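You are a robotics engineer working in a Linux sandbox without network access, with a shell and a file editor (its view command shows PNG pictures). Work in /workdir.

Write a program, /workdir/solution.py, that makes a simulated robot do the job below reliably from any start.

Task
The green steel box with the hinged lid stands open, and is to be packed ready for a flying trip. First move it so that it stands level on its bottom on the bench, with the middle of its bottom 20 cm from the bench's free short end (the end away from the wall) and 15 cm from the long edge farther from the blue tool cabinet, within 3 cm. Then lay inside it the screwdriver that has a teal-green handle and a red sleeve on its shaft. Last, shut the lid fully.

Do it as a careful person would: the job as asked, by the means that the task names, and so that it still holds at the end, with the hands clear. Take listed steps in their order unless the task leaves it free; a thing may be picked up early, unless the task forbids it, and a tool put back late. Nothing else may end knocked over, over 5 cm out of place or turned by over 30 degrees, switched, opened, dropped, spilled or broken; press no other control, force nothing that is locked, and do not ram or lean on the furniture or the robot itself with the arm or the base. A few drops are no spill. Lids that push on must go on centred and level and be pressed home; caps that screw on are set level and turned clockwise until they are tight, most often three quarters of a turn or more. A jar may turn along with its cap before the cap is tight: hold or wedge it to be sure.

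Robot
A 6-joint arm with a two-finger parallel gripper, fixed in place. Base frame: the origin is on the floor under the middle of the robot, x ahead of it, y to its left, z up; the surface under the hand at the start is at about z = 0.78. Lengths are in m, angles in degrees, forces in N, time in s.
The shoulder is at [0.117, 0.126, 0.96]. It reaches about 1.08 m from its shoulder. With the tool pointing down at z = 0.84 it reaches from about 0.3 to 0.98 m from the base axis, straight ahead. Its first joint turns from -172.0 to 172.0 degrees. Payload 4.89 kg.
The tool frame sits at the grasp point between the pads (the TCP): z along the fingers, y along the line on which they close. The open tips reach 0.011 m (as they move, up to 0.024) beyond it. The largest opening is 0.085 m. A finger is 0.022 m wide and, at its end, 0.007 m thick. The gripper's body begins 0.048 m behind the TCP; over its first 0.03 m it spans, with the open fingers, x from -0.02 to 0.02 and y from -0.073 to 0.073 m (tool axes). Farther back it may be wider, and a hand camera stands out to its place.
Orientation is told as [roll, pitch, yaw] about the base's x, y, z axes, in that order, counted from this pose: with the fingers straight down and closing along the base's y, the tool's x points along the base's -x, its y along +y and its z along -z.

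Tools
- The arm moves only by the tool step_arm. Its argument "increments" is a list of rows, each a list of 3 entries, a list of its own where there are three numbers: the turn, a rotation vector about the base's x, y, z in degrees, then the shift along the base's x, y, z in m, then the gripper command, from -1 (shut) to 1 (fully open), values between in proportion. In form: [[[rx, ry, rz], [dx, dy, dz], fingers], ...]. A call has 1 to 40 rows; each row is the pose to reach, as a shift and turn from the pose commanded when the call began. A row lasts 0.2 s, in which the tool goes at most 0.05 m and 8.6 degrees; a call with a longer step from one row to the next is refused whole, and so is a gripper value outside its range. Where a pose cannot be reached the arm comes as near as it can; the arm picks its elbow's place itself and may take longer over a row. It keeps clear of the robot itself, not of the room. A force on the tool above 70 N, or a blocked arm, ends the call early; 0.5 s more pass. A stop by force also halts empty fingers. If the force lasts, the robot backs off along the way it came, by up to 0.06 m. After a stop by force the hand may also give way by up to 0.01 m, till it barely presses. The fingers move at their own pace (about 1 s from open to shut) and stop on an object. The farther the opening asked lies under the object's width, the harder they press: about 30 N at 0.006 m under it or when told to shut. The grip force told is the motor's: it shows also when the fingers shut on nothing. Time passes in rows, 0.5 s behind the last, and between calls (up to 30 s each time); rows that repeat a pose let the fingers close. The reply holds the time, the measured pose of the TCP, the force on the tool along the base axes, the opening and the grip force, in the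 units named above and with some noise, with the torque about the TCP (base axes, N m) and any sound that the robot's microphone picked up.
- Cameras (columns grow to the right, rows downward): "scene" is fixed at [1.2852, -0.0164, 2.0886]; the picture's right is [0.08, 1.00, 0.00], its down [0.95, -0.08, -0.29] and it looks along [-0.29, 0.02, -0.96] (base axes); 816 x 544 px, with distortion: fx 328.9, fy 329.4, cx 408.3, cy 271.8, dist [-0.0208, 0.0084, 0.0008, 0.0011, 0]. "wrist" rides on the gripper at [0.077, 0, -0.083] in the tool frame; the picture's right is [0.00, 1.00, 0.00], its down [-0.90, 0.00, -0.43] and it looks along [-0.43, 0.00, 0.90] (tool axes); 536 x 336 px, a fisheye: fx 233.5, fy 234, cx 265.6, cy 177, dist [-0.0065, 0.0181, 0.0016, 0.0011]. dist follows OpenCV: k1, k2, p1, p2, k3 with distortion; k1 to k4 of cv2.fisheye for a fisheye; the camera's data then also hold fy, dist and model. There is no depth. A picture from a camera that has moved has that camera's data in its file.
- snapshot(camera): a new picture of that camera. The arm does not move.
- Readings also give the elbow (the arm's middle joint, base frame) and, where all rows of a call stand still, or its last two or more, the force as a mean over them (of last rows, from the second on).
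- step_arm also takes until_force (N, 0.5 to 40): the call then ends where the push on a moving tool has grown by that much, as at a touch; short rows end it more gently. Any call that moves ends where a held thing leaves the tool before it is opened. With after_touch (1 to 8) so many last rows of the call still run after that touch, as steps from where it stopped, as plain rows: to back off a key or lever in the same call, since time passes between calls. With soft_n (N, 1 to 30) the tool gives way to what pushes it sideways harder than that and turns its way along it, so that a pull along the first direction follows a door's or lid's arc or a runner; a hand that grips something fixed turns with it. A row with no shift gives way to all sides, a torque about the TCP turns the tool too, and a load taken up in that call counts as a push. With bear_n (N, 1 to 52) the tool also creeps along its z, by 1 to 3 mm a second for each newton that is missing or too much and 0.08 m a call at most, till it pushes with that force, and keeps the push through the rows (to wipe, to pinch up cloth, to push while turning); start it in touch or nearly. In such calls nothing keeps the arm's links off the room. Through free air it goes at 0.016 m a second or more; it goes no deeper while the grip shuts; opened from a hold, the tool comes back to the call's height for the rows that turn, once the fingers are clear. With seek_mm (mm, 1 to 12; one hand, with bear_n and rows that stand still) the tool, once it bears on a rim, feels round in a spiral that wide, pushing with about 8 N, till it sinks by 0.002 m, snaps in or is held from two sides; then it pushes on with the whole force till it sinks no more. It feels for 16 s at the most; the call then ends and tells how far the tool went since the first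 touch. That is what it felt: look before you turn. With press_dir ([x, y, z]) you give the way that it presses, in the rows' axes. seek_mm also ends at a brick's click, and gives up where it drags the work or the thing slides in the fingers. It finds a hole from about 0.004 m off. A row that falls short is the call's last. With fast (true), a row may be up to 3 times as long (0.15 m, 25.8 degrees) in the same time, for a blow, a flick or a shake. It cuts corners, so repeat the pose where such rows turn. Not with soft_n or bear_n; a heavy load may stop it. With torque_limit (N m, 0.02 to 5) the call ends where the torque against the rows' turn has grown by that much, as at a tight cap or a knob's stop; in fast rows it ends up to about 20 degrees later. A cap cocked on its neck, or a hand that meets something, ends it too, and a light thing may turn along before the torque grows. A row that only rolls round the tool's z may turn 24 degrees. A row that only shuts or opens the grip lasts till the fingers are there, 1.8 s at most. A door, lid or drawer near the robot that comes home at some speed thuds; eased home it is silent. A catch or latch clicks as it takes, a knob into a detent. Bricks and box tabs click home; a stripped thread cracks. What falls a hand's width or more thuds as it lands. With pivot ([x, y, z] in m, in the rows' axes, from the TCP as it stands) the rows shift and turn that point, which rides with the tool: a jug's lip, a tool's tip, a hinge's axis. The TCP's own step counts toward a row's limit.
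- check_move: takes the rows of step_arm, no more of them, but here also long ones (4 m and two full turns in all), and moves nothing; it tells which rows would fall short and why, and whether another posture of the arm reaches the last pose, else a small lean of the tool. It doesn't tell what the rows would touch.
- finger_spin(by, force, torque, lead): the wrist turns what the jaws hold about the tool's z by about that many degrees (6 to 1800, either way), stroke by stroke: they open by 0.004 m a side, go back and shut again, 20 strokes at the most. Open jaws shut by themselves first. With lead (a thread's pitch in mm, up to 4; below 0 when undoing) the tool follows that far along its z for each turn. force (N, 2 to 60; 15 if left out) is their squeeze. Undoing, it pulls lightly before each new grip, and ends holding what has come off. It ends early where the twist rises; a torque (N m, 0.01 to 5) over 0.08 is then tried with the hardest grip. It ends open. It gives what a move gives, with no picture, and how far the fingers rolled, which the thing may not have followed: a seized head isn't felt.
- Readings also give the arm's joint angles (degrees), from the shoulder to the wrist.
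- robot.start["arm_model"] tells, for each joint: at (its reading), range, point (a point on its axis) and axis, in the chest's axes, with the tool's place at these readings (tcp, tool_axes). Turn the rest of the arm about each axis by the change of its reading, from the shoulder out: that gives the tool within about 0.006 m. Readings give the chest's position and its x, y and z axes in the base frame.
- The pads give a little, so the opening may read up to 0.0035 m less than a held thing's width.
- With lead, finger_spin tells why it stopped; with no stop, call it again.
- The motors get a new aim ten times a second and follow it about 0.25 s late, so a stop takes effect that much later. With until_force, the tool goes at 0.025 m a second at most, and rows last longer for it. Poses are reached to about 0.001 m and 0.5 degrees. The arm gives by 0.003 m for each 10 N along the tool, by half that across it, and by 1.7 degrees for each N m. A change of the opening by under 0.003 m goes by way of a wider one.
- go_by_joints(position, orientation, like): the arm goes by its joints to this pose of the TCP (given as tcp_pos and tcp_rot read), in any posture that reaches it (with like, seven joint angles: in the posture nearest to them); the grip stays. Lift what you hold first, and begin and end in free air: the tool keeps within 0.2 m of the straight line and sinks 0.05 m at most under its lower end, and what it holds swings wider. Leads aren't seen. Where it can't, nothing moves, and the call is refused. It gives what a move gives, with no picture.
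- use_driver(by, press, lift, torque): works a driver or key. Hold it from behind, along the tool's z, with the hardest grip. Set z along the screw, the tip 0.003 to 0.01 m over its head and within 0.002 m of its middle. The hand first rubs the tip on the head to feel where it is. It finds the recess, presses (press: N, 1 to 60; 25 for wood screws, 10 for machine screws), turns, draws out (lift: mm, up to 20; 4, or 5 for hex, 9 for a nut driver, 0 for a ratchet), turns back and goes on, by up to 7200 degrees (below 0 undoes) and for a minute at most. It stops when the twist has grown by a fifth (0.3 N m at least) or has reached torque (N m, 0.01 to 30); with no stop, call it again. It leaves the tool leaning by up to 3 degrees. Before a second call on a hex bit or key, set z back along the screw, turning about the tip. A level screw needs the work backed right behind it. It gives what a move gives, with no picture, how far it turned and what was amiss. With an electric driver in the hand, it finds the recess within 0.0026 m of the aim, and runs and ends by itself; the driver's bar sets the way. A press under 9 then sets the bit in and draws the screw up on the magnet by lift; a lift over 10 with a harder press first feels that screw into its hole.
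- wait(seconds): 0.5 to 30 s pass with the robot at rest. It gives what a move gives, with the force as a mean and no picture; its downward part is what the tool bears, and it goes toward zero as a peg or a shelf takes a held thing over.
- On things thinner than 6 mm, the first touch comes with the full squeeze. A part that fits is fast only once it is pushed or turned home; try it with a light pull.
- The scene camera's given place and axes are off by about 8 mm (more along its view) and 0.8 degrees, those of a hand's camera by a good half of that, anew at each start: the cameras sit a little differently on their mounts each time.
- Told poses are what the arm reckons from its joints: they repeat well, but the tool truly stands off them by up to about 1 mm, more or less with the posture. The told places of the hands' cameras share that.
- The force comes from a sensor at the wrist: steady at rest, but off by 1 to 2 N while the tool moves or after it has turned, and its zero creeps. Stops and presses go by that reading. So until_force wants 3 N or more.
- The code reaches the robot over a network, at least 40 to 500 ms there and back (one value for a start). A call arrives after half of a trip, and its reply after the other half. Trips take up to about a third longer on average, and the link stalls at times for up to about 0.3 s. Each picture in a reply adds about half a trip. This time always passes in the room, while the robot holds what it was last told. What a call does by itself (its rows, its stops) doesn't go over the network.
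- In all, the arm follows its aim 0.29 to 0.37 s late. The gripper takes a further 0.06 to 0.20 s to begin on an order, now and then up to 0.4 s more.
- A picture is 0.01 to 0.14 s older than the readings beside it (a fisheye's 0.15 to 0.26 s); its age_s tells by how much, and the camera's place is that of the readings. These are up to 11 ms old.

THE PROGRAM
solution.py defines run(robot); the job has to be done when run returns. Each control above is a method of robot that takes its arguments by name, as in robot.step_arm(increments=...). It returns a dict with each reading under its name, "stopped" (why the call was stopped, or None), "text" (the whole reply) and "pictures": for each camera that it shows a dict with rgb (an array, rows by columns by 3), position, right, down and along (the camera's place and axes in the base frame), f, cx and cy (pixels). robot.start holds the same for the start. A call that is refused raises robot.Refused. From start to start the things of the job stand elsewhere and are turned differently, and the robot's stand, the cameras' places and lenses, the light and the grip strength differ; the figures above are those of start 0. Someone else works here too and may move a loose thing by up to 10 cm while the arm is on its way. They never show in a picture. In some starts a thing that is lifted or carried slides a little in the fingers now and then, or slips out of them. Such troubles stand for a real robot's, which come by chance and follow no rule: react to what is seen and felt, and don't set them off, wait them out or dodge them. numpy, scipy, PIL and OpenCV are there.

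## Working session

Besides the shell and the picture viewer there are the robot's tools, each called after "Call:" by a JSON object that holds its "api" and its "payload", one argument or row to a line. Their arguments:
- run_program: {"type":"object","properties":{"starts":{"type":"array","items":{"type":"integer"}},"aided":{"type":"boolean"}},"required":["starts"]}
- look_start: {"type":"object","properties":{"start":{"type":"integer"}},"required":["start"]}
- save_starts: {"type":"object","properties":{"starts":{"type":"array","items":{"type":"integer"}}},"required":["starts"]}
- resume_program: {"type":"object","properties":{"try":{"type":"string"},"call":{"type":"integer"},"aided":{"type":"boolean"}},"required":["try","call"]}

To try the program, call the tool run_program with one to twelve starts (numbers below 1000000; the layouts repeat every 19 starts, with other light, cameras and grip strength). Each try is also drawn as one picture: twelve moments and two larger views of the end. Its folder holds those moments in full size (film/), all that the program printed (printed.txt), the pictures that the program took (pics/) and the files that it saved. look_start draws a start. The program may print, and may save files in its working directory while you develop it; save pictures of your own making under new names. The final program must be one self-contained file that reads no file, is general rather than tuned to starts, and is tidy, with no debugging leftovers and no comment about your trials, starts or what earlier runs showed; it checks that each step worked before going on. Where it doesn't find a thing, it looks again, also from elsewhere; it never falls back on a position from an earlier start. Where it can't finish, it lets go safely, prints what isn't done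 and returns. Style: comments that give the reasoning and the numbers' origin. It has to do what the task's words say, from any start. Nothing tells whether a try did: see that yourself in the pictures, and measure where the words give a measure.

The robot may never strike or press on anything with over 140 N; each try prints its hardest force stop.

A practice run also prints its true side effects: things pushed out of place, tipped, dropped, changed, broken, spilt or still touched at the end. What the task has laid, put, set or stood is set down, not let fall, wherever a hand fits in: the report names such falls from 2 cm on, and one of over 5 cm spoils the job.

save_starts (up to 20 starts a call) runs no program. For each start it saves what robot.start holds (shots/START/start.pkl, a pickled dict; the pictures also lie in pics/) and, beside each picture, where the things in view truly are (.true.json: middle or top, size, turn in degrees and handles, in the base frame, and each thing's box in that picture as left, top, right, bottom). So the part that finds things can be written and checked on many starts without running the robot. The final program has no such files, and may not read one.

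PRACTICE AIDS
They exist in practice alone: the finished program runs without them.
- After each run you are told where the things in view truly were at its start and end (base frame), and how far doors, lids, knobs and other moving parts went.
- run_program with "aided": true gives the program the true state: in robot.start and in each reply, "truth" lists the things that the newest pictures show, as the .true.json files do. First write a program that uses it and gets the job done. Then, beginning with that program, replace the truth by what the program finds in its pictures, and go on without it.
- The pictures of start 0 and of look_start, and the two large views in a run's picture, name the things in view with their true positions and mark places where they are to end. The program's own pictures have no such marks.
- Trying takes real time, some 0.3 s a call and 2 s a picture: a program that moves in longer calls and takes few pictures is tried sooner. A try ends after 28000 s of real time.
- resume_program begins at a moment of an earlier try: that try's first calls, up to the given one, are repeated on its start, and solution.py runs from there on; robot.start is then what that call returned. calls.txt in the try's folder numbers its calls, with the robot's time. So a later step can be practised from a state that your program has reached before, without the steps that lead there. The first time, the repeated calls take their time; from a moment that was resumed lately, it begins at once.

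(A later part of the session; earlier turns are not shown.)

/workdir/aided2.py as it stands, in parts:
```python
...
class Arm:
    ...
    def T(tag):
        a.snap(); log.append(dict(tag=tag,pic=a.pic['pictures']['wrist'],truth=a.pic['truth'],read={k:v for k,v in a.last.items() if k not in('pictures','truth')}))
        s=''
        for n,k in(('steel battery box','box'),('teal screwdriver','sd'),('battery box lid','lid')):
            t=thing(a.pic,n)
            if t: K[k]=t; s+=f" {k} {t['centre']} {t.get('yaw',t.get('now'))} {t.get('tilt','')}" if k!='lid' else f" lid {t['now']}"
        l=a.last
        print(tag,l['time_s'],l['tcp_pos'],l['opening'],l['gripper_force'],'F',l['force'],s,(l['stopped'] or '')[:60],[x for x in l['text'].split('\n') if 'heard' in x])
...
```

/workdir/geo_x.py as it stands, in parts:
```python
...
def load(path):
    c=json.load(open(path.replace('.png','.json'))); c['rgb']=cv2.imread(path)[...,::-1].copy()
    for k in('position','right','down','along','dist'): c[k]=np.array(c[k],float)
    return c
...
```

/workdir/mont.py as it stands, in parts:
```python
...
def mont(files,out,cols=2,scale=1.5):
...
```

View /workdir/pics/m.png

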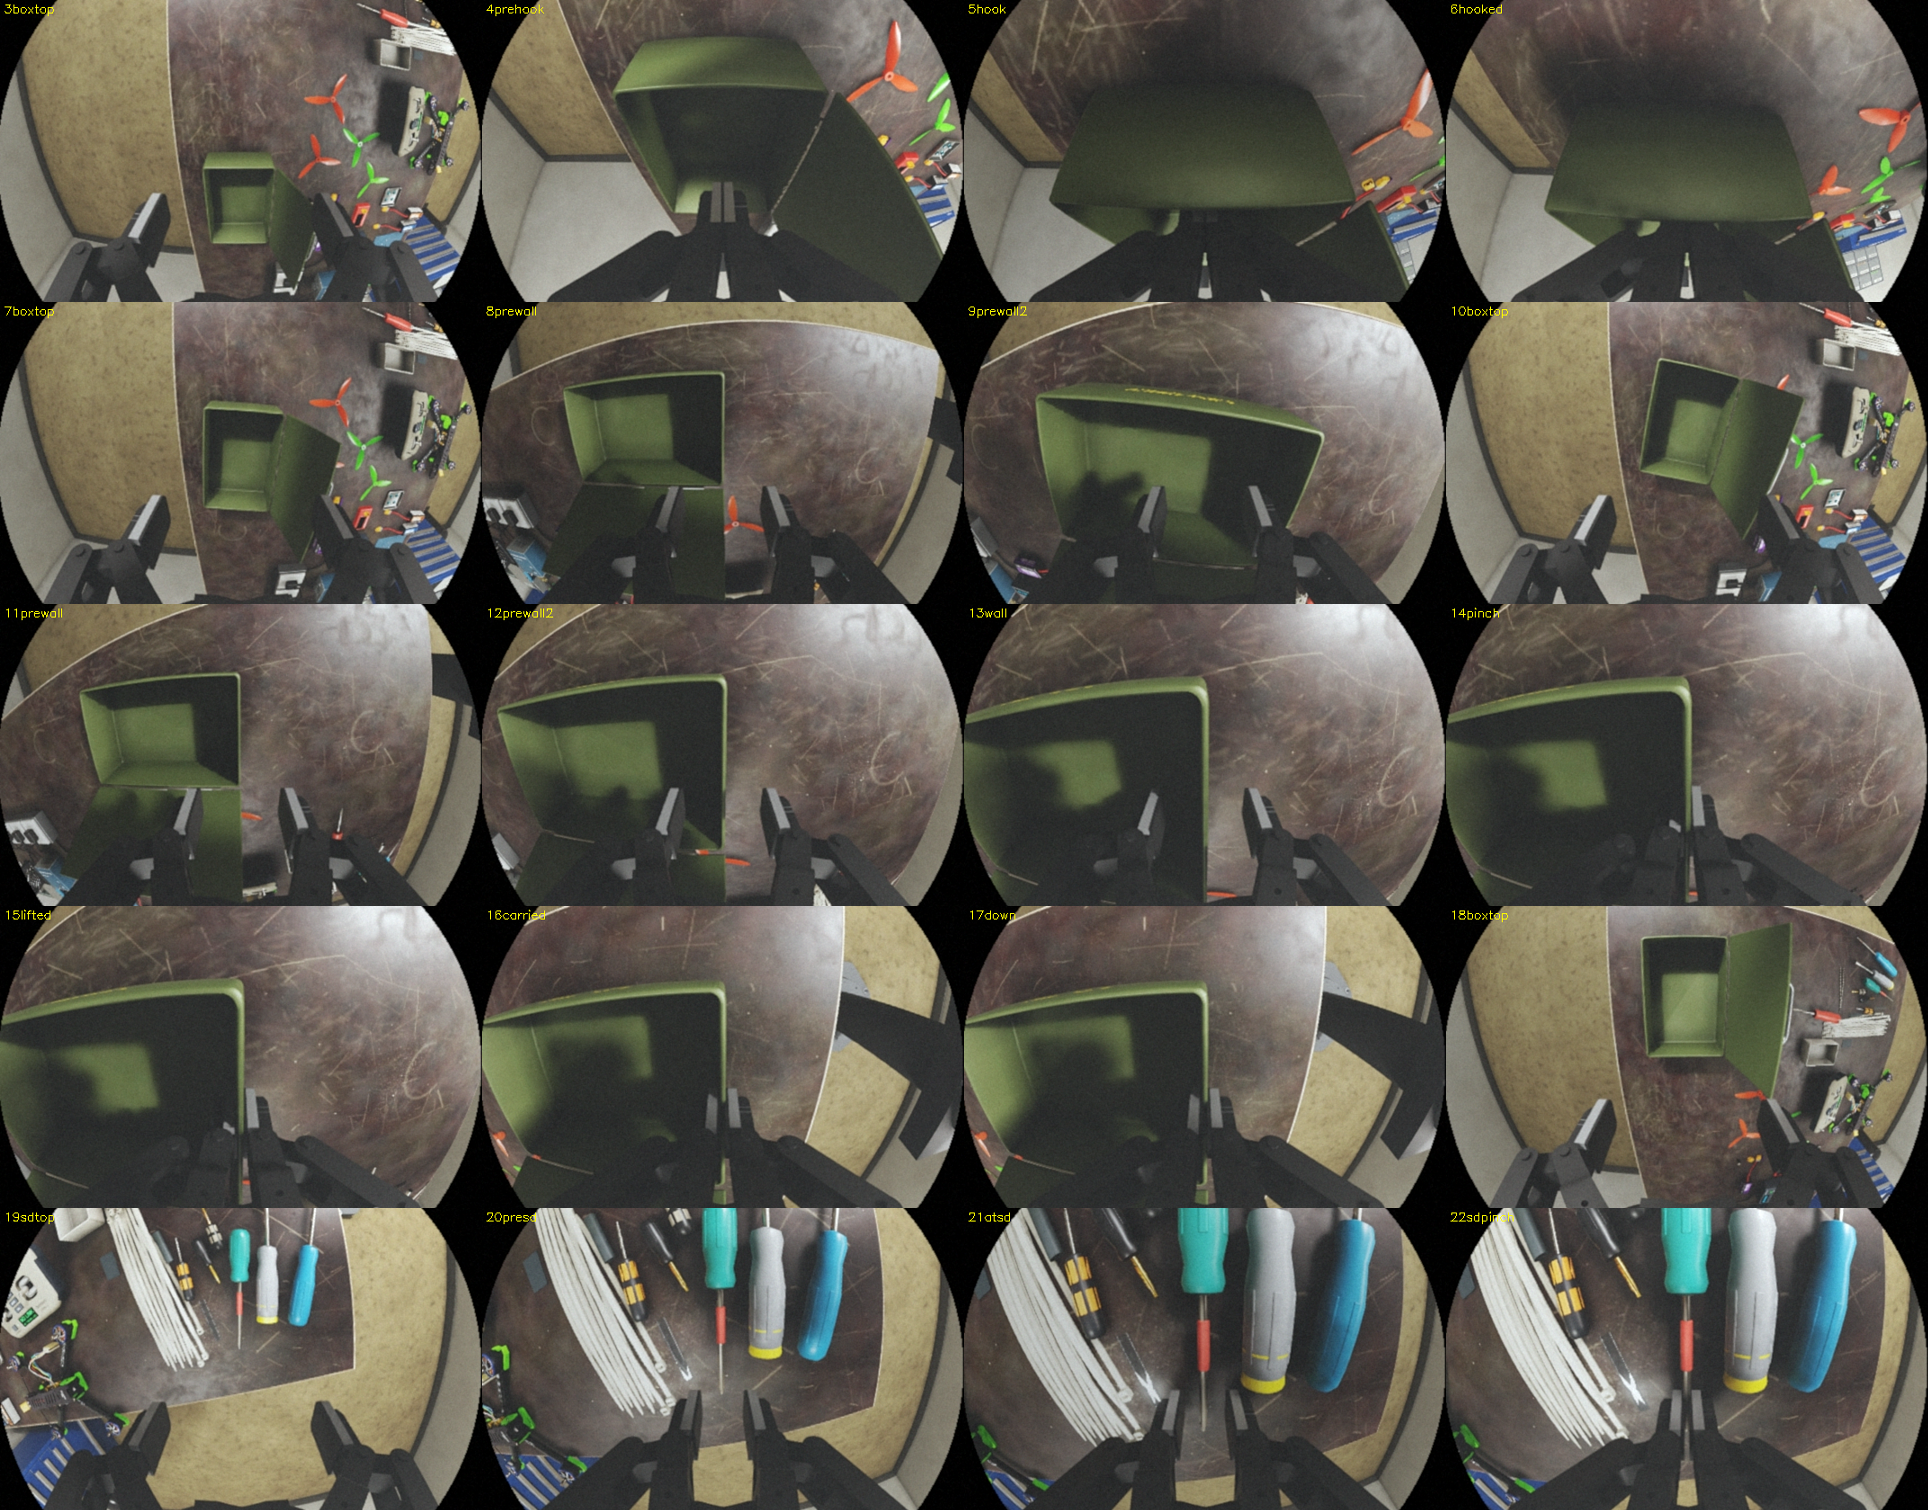

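View /workdir/pics/m2.png

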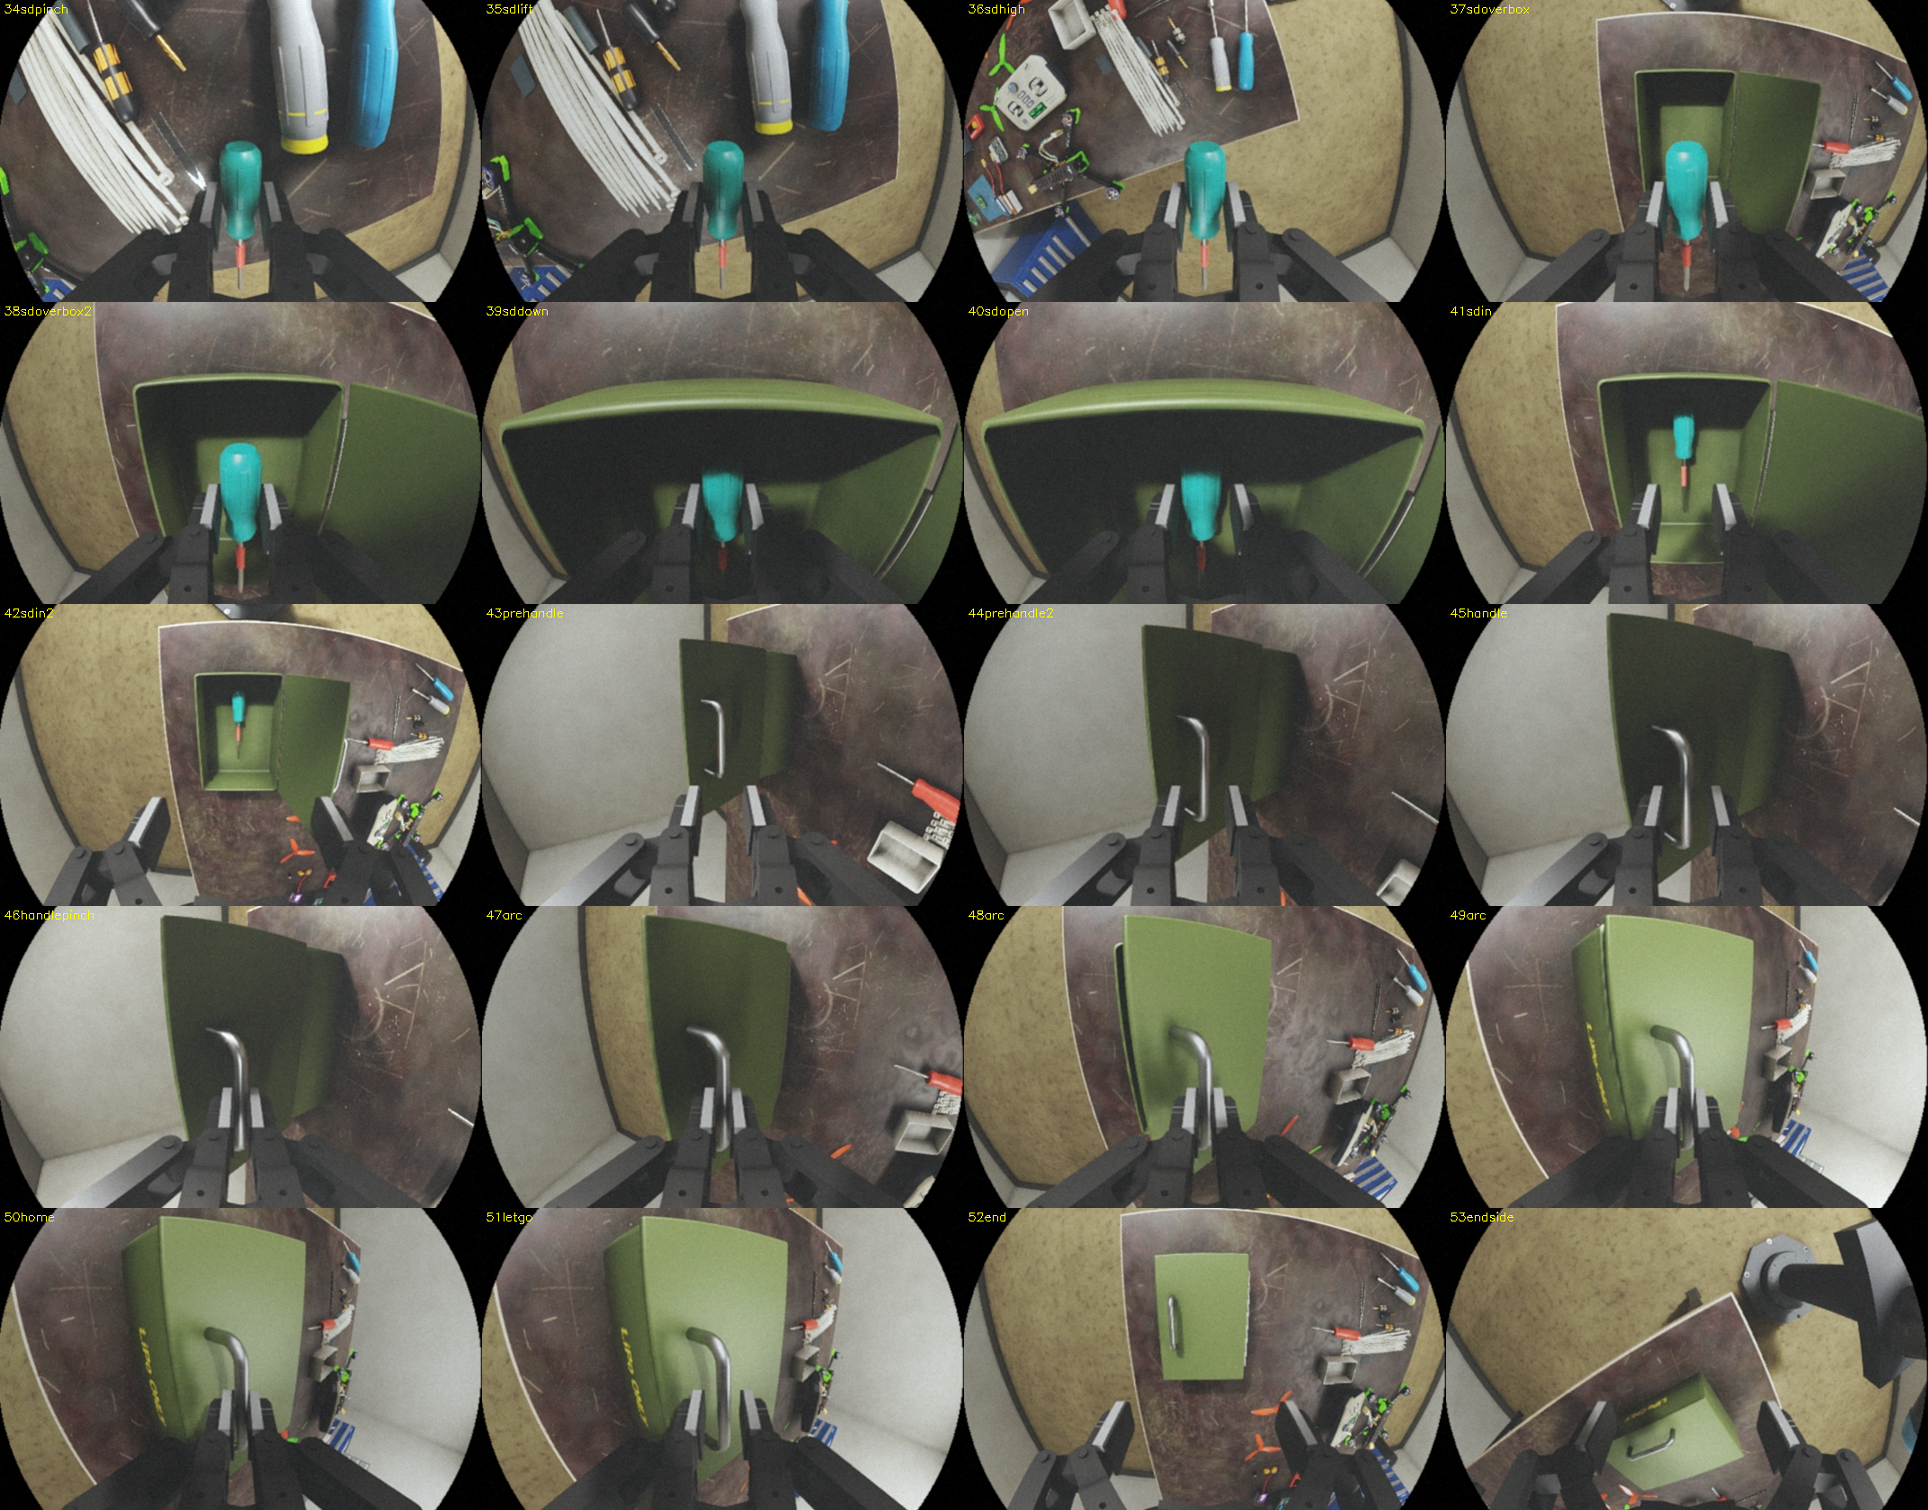

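```bash
cd /workdir && python3 -c "
import pickle,numpy as np
for i in range(19):
    s=pickle.load(open(f'shots/{i}/start.pkl','rb')); w=s['pictures']['wrist']; c=s['pictures']['scene']
    m=w['rgb'][w['rgb'].max(2)>12].astype(float)
    print(i,s['tcp_pos'],s['tcp_rot'],w['f'],w['cx'],w['cy'],w['rgb'].shape,'mean',m.mean(0).round(),'p1',np.percentile(m,1,axis=0),c['f'],c['position'].round(2))
print(s.keys())
"
cat > cal.py <<'E'
import numpy as np,cv2,math
from scipy.spatial.transform import Rotation as Rot
from scipy.optimize import least_squares
BENCH_Z=0.78
class View:
    def __init__(s,pic,mount=np.zeros(6)):
        s.pic=pic; s.rgb=pic['rgb']
        told=Rot.from_matrix(np.array([pic['right'],pic['down'],pic['along']]).T).as_matrix()
        s.origin=np.array(pic['position'])+told@mount[:3]; s.axes=told@Rot.from_rotvec(mount[3:]).as_matrix()
        s.focal=np.array([pic['f'],pic['fy']]); s.centre=np.array([pic['cx'],pic['cy']]); s.k=np.array(pic['dist'])
    def bend(s,t): return t*(1+s.k[0]*t**2+s.k[1]*t**4+s.k[2]*t**6+s.k[3]*t**8)
    def project(s,P):
        c=(P-s.origin)@s.axes; r=np.maximum(np.hypot(c[...,0],c[...,1]),1e-9)
        return s.centre+s.focal*c[...,:2]*(s.bend(np.arctan2(r,c[...,2]))/r)[...,None]
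    def rays(s,uv):
        q=(uv-s.centre)/s.focal; r=np.maximum(np.linalg.norm(q,axis=-1),1e-9)
        tt=np.linspace(0,1.5,300); t=np.interp(r,s.bend(tt),tt)
        return np.concatenate([q*(np.sin(t)/r)[...,None],np.cos(t)[...,None]],-1)@s.axes.T
    def at_height(s,uv,z):
        d=s.rays(uv); return s.origin+d*((z-s.origin[2])/d[...,2])[...,None]
def grid(x0,x1,y0,y1,res,z):
    X,Y=np.meshgrid(np.arange(x0,x1,res),np.arange(y0,y1,res),indexing='ij'); return np.stack([X,Y,np.full_like(X,z)],-1)
def matches(pics,res=0.0012):
    G=grid(0.3,1.0,-0.28,0.68,res,BENCH_Z); F=[]
    sift=cv2.SIFT_create(contrastThreshold=0.008)
    for p in pics:
        v=View(p); uv=v.project(G).astype(np.float32)
        g=cv2.remap(cv2.cvtColor(v.rgb,cv2.COLOR_RGB2GRAY),uv[...,0],uv[...,1],cv2.INTER_CUBIC)
        ok=cv2.erode((g>8).astype(np.uint8),np.ones((15,15),np.uint8))
        kp=sift.detect(g,ok)
        kp=list({k.pt:k for k in kp}.values())
        for k in kp: k.angle=0
        kp,de=sift.compute(g,kp); xy=np.array([k.pt for k in kp])
        P=G[0,0]+np.c_[xy[:,::-1]*res,np.zeros(len(xy))]
        F.append((P,v.project(P),de))
    out=[]
    for i in range(len(pics)):
        for j in range(i):
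            near=(np.linalg.norm(F[i][0][:,None]-F[j][0][None],axis=-1)<0.035).astype(np.uint8)
            ms=cv2.BFMatcher().knnMatch(F[i][2],F[j][2],2,mask=near)
            ms=[m[0] for m in ms if len(m)==2 and m[0].distance<0.7*m[1].distance]
            out.append((i,j,F[i][1][[m.queryIdx for m in ms]],F[j][1][[m.trainIdx for m in ms]]))
    return out
E
python3 -c "
from cal import *; from lg import *
import time
for r in ['009_start0','009_start1','009_start3','009_start23','009_start24','009_start25']:
    Ls=L(r); pics=[l['pic'] for l in Ls[:3]]; t=time.time(); M=matches(pics); print(r,[len(m[2]) for m in M],time.time()-t)
    def tri(m):
        V=[View(p,m) for p in pics]; E=[];Z=[]
        for i,j,a,b in M:
            da,db=V[i].rays(a),V[j].rays(b); n=np.cross(da,db); nn=np.linalg.norm(n,axis=1); d=V[j].origin-V[i].origin
            E.append(n@d/nn); t=np.einsum('ij,ij->i',np.cross(d,db),n)/nn**2; Z.append(V[i].origin[2]+t*da[:,2])
        return np.concatenate(E),np.concatenate(Z)
    def res(m):
        e,z=tri(m); return np.r_[e/0.0007,m[:3]/0.005,m[3:]/0.008]
    s=least_squares(res,np.zeros(6),loss='cauchy',x_scale=0.005); e,z=tri(s.x); C=np.linalg.inv(s.jac.T@s.jac)
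    print((s.x*1000).round(1),(np.sqrt(np.diag(C))*1000).round(1),np.median(abs(e)).round(5),np.median(abs(tri(np.zeros(6))[0])).round(5),np.percentile(z[abs(e)<0.001],[5,15,25,50,75]).round(4))
"
```

```text
0 [0.5774, -0.0867, 1.1824] [-0.1, 0.1, 0.0] 233.5 265.6 177.0 (336, 536, 3) mean [115. 107.  90.] p1 [40.   39.75 39.  ] 328.9 [ 1.29 -0.02  2.09]
1 [0.4442, -0.2508, 1.1449] [0.0, 0.0, 0.0] 233.5 265.6 177.0 (336, 536, 3) mean [140. 122.  97.] p1 [45. 41. 39.] 344.5 [ 1.18 -0.07  2.06]
2 [0.4186, 0.4039, 1.1811] [0.0, 0.0, 0.0] 233.5 265.6 177.0 (336, 536, 3) mean [140. 131. 106.] p1 [53. 54. 52.] 449.7 [ 0.81 -0.02  2.09]
3 [0.6015, 0.0005, 1.159] [0.0, 0.0, -0.1] 233.5 265.6 177.0 (336, 536, 3) mean [116. 108.  93.] p1 [44. 45. 44.] 435.0 [ 1.13 -0.06  2.09]
4 [0.4133, -0.3786, 1.1923] [0.0, -0.1, 0.0] 233.5 265.6 177.0 (336, 536, 3) mean [124. 120.  99.] p1 [41. 45. 45.] 336.6 [1.05 0.19 2.2 ]
5 [0.4554, -0.3264, 1.2022] [0.0, 0.0, 0.0] 233.5 265.6 177.0 (336, 536, 3) mean [106.  96.  79.] p1 [39. 39. 38.] 327.5 [0.89 0.03 2.11]
6 [0.5398, 0.0638, 1.1944] [0.0, 0.0, 0.0] 233.5 265.6 177.0 (336, 536, 3) mean [116. 104.  85.] p1 [40. 39. 37.] 388.9 [ 0.69 -0.03  2.06]
7 [0.5425, -0.1399, 1.129] [0.1, -0.1, -0.1] 233.5 265.6 177.0 (336, 536, 3) mean [125. 113.  91.] p1 [45. 44. 43.] 561.7 [0.85 0.06 2.12]
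8 [0.4946, -0.0432, 1.1826] [0.0, 0.0, 0.0] 233.5 265.6 177.0 (336, 536, 3) mean [116. 113.  97.] p1 [37. 40. 40.] 622.1 [0.72 0.49 2.05]
9 [0.4131, 0.2329, 1.1476] [0.1, -0.1, -0.1] 233.5 265.6 177.0 (336, 536, 3) mean [122. 111.  95.] p1 [41. 40. 39.] 620.9 [ 0.95 -0.08  2.1 ]
10 [0.5279, -0.2039, 1.1006] [-0.1, 0.0, -0.1] 233.5 265.6 177.0 (336, 536, 3) mean [110. 104.  91.] p1 [33. 34. 34.] 592.5 [ 1.03 -0.2   2.04]
11 [0.4697, -0.3061, 1.1955] [0.0, 0.0, 0.0] 233.5 265.6 177.0 (336, 536, 3) mean [112. 100.  81.] p1 [41. 40. 38.] 373.4 [ 0.85 -0.04  2.14]
12 [0.5603, 0.0451, 1.1129] [0.0, -0.1, 0.0] 233.5 265.6 177.0 (336, 536, 3) mean [119. 110.  92.] p1 [43. 44. 42.] 710.7 [1.39 0.36 2.04]
13 [0.5294, 0.1289, 1.1987] [0.1, -0.1, -0.1] 233.5 265.6 177.0 (336, 536, 3) mean [99. 89. 74.] p1 [42. 40. 38.] 583.5 [ 0.98 -0.31  2.04]
14 [0.4652, 0.1151, 1.1481] [0.0, -0.1, 0.0] 233.5 265.6 177.0 (336, 536, 3) mean [110. 102.  86.] p1 [40. 40. 39.] 369.6 [1.21 0.05 2.08]
15 [0.5026, 0.0706, 1.1044] [-0.1, 0.0, -0.1] 233.5 265.6 177.0 (336, 536, 3) mean [129. 119.  99.] p1 [47. 46. 45.] 377.0 [1.27 0.01 2.06]
16 [0.3427, -0.3022, 1.1248] [-0.1, 0.0, 0.0] 233.5 265.6 177.0 (336, 536, 3) mean [123. 114.  90.] p1 [38. 37. 35.] 405.5 [0.94 0.21 2.24]
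17 [0.5157, -0.2679, 1.1281] [0.0, 0.0, -0.1] 233.5 265.6 177.0 (336, 536, 3) mean [135. 125. 102.] p1 [44. 44. 43.] 348.7 [1.27 0.06 2.06]
18 [0.6307, 0.1173, 1.1201] [-0.1, -0.1, 0.0] 233.5 265.6 177.0 (336, 536, 3) mean [113. 108.  96.] p1 [44. 45. 44.] 624.9 [1.09 0.11 2.11]
dict_keys(['stopped', 'text', 'time_s', 'tcp_pos', 'tcp_rot', 'force', 'torque', 'opening', 'gripper_force', 'joint angles', 'elbow', 'chest position', 'chest axes', 'pictures', 'arm_model'])
009_start0 [535, 265, 427] 2.1544137001037598
[ 2.5 -2.6 -0.8  0.   3.4  7.5] [0.8 2.4 4.9 0.7 2.  4.7] 0.00074 0.00503 [0.772  0.7739 0.7748 0.7768 0.7798]
009_start1 [385, 182, 344] 0.7087395191192627
[-0.3 -3.  -1.3  4.4  3.5 -5.4] [0.8 2.6 5.3 1.  1.9 4.3] 0.00057 0.00338 [0.771  0.7726 0.7733 0.7745 0.7769]
009_start3 [601, 289, 547] 2.5620784759521484
[  4.2   1.4   2.7  -1.1 -13.1  24.4] [0.8 3.1 6.5 0.5 2.1 4.7] 0.00087 0.0024 [0.7665 0.769  0.7704 0.7771 0.7836]
009_start23 [522, 254, 403] 2.528449773788452
[ 1.9  2.8  1.  -5.6 -5.8  9.8] [0.9 2.4 5.1 0.6 2.3 5.2] 0.00095 0.00414 [0.7762 0.7783 0.7795 0.7815 0.7851]
009_start24 [559, 367, 638] 2.277561902999878
[ 2.6 -1.  -0.8  4.8 -8.7  3.7] [0.7 2.3 4.7 0.6 1.8 4.1] 0.00084 0.00333 [0.7689 0.7711 0.772  0.7734 0.7756]
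009_start25 [677, 400, 680] 0.9777829647064209
[6.6 2.9 1.2 1.9 0.9 1.3] [0.6 2.5 5.2 0.6 1.5 3.4] 0.00056 0.00877 [0.785  0.7864 0.787  0.7879 0.7893]
```

```bash
cd /workdir && cat > col.py <<'E'
from cal import *; from lg import *
import pickle,json,glob
def slab(o,d,lo,hi):
    with np.errstate(divide='ignore',invalid='ignore'):
        a=(lo-o)/d; b=(hi-o)/d
    near=np.minimum(a,b).max(-1); far=np.maximum(a,b).min(-1)
    return (far>np.maximum(near,0))
def boxmask(v,x,y,yaw,th,uv):
    d=v.rays(uv); R=Rot.from_euler('z',yaw,degrees=True).as_matrix(); o=(v.origin-[x,y,0.78])@R; d=d@R
    m=slab(o,d,np.array([-.105,-.07,0]),np.array([.105,.07,.075]))
    t=math.radians(th); A=np.array([[1,0,0],[0,-math.cos(t),math.sin(t)],[0,math.sin(t),math.cos(t)]]).T
    return m|slab((o-[0,.0715,.076])@A,d@A,np.array([-.105,0,0]),np.array([.105,.143,.003]))
UV=np.stack(np.meshgrid(np.arange(536.),np.arange(336.)),-1)
if __name__=='__main__':
  for i in range(19):
    s=pickle.load(open(f'shots/{i}/start.pkl','rb')); w=s['pictures']['wrist']; v=View(w); rgb=w['rgb'].astype(float)
    T=json.load(open(glob.glob(f'shots/{i}/pics/*scene.true.json')[0])); T=T if isinstance(T,list) else T['things']
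    b=[t for t in T if t['name']=='steel battery box' and 'centre' in t][0]['centre']
    e=[t for t in T if t['name']=='bare bench edge' and 'top' in t][0]['top']; c=(e[0]-.62,e[1]-.125)
    m=cv2.erode(boxmask(v,b[0],b[1],0,105,UV).astype(np.uint8),np.ones((7,7),np.uint8))>0
    m[215:]=0
    P=v.at_height(UV,0.78); dn=(v.rays(UV)[...,2]<-0.75)&(UV[...,1]<210)&(rgb.max(2)>15)
    fl=dn&((P[...,1]<c[1]-.02)|(P[...,1]>c[1]+.83)|(P[...,0]<c[0]-.02))&~m; be=dn&(P[...,1]>c[1]+.02)&(P[...,1]<c[1]+.78)&(P[...,0]>c[0]+.02)&~m
    gr=np.zeros_like(m); gr[290:330,90:150]=1; gr[290:330,390:450]=1
    f=lambda k:(np.log(np.median(rgb[k][:,0]/rgb[k][:,1])).round(3),np.log(np.median(rgb[k][:,2]/rgb[k][:,1])).round(3),int(np.median(rgb[k][:,1]))) if k.sum()>20 else None
    print(i,'grip %s floor %s bench %s box %s'%tuple(str(np.array(f(k))) for k in(gr,fl,be,m&(rgb[...,1]>80))))
E
python3 col.py
```

```text
0 grip [0.0e+00 2.3e-02 4.4e+01] floor [ 9.50e-02 -2.77e-01  1.33e+02] bench [ 1.03e-01 -7.30e-02  9.90e+01] box [ -0.123  -0.421 100.   ]
1 grip [ 7.4e-02 -4.8e-02  5.3e+01] floor [ 1.44e-01 -3.06e-01  1.56e+02] bench [  0.195  -0.132 107.   ] box [-4.90e-02 -5.23e-01  1.05e+02]
2 grip [-1.8e-02 -2.4e-02  7.8e+01] floor [ 7.90e-02 -3.32e-01  1.73e+02] bench [ 0.123 -0.094 90.   ] box [-1.23e-01 -4.91e-01  1.36e+02]
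3 grip [-1.6e-02  0.0e+00  5.7e+01] floor [ 7.20e-02 -3.08e-01  1.42e+02] bench [ 1.19e-01 -7.20e-02  9.40e+01] box None
4 grip [-5.8e-02  1.8e-02  6.2e+01] floor [ 4.30e-02 -3.04e-01  1.47e+02] bench [ 1.01e-01 -1.01e-01  1.12e+02] box None
5 grip [1.4e-02 0.0e+00 5.6e+01] floor [  0.12   -0.318 118.   ] bench [ 1.4e-01 -8.1e-02  8.3e+01] box None
6 grip [ 3.4e-02 -3.4e-02  5.0e+01] floor [ 1.02e-01 -2.77e-01  1.45e+02] bench [ 0.168 -0.107 85.   ] box None
7 grip [1.9e-02 0.0e+00 5.4e+01] floor [ 1.15e-01 -3.32e-01  1.46e+02] bench [  0.154  -0.124 100.   ] box [-9.50e-02 -4.46e-01  1.14e+02]
8 grip [-4.6e-02  2.1e-02  4.7e+01] floor [ 3.20e-02 -2.37e-01  1.50e+02] bench [ 8.6e-02 -6.6e-02  1.0e+02] box [ -0.157  -0.441 124.   ]
9 grip [ 2.4e-02 -2.0e-02  4.7e+01] floor [ 8.30e-02 -2.02e-01  1.56e+02] bench [ 1.69e-01 -5.60e-02  8.40e+01] box None
10 grip [-1.8e-02  2.3e-02  4.1e+01] floor [ 6.80e-02 -2.43e-01  1.23e+02] bench [ 7.30e-02 -4.10e-02  1.09e+02] box None
11 grip [ 0.0e+00 -1.3e-02  5.2e+01] floor [  0.143  -0.353 113.   ] bench [ 0.143 -0.111 96.   ] box None
12 grip [ 0.  0. 59.] floor [ 8.20e-02 -2.86e-01  1.54e+02] bench [ 1.28e-01 -8.10e-02  8.80e+01] box [-1.00e-01 -4.65e-01  1.34e+02]
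13 grip [ 2.2e-02 -2.2e-02  5.0e+01] floor [ 1.19e-01 -3.39e-01  1.24e+02] bench [ 0.134 -0.099 73.   ] box None
14 grip [-1.2e-02 -1.3e-02  6.2e+01] floor [ 6.40e-02 -2.59e-01  1.43e+02] bench [ 0.125 -0.082 78.   ] box None
15 grip [ 0.0e+00 -2.2e-02  5.4e+01] floor [ 7.50e-02 -2.58e-01  1.68e+02] bench [ 0.128 -0.1   98.   ] box [-1.14e-01 -5.04e-01  1.38e+02]
16 grip [ 2.2e-02 -5.0e-02  4.7e+01] floor [ 8.90e-02 -3.03e-01  1.44e+02] bench [  0.149  -0.162 108.   ] box None
17 grip [ 1.5e-02 -1.3e-02  5.6e+01] floor [ 8.70e-02 -2.82e-01  1.54e+02] bench [ 1.35e-01 -1.13e-01  1.14e+02] box [-9.40e-02 -5.04e-01  1.20e+02]
18 grip [-2.7e-02  0.0e+00  6.1e+01] floor [ 4.00e-02 -2.37e-01  1.56e+02] bench [ 8.0e-02 -5.5e-02  9.1e+01] box None
```

```bash
cd /workdir && cat > evd.py <<'E'
from col import *
def gains(pics):
    px=np.concatenate([np.r_[p['rgb'][295:330,95:145].reshape(-1,3),p['rgb'][295:330,390:440].reshape(-1,3)] for p in pics]).astype(float)
    m=px.mean(0); return m[1]/m
def green(rgb,gain):
    r,g,b=cv2.GaussianBlur(rgb.astype(np.float32)*gain.astype(np.float32),(0,0),0.8).transpose(2,0,1)
    olive=np.minimum((g-r)/5,(g-b-0.22*(g-50))/5)
    e=np.clip(olive,-1,1)
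    e[g>1.45*r]=0
    e[g<15]=0
    return e
if __name__=='__main__':
    ims=[]
    for r,tags in(('009_start1',['boxtop','prewall2','sdoverbox2','prehandle']),('009_start3',['boxtop','wall','sdin2','prehandle2']),('009_start24',['boxtop','wall','sdoverbox','prehandle'])):
        Ls=L(r); g=gains([l['pic'] for l in Ls[:3]]); print(g)
        for t in tags:
            l=[l for l in Ls if l['tag']==t][0]; e=green(l['pic']['rgb'],g)
            ims.append(cv2.cvtColor((e*120+128).astype(np.uint8),cv2.COLOR_GRAY2BGR))
    mont(ims,'pics/m.png',4,0.9)
E
python3 evd.py
```

```text
[0.92171316 1.         1.05729132]
[1.02097533 1.         1.00633495]
[0.97886704 1.         1.02074729]
```

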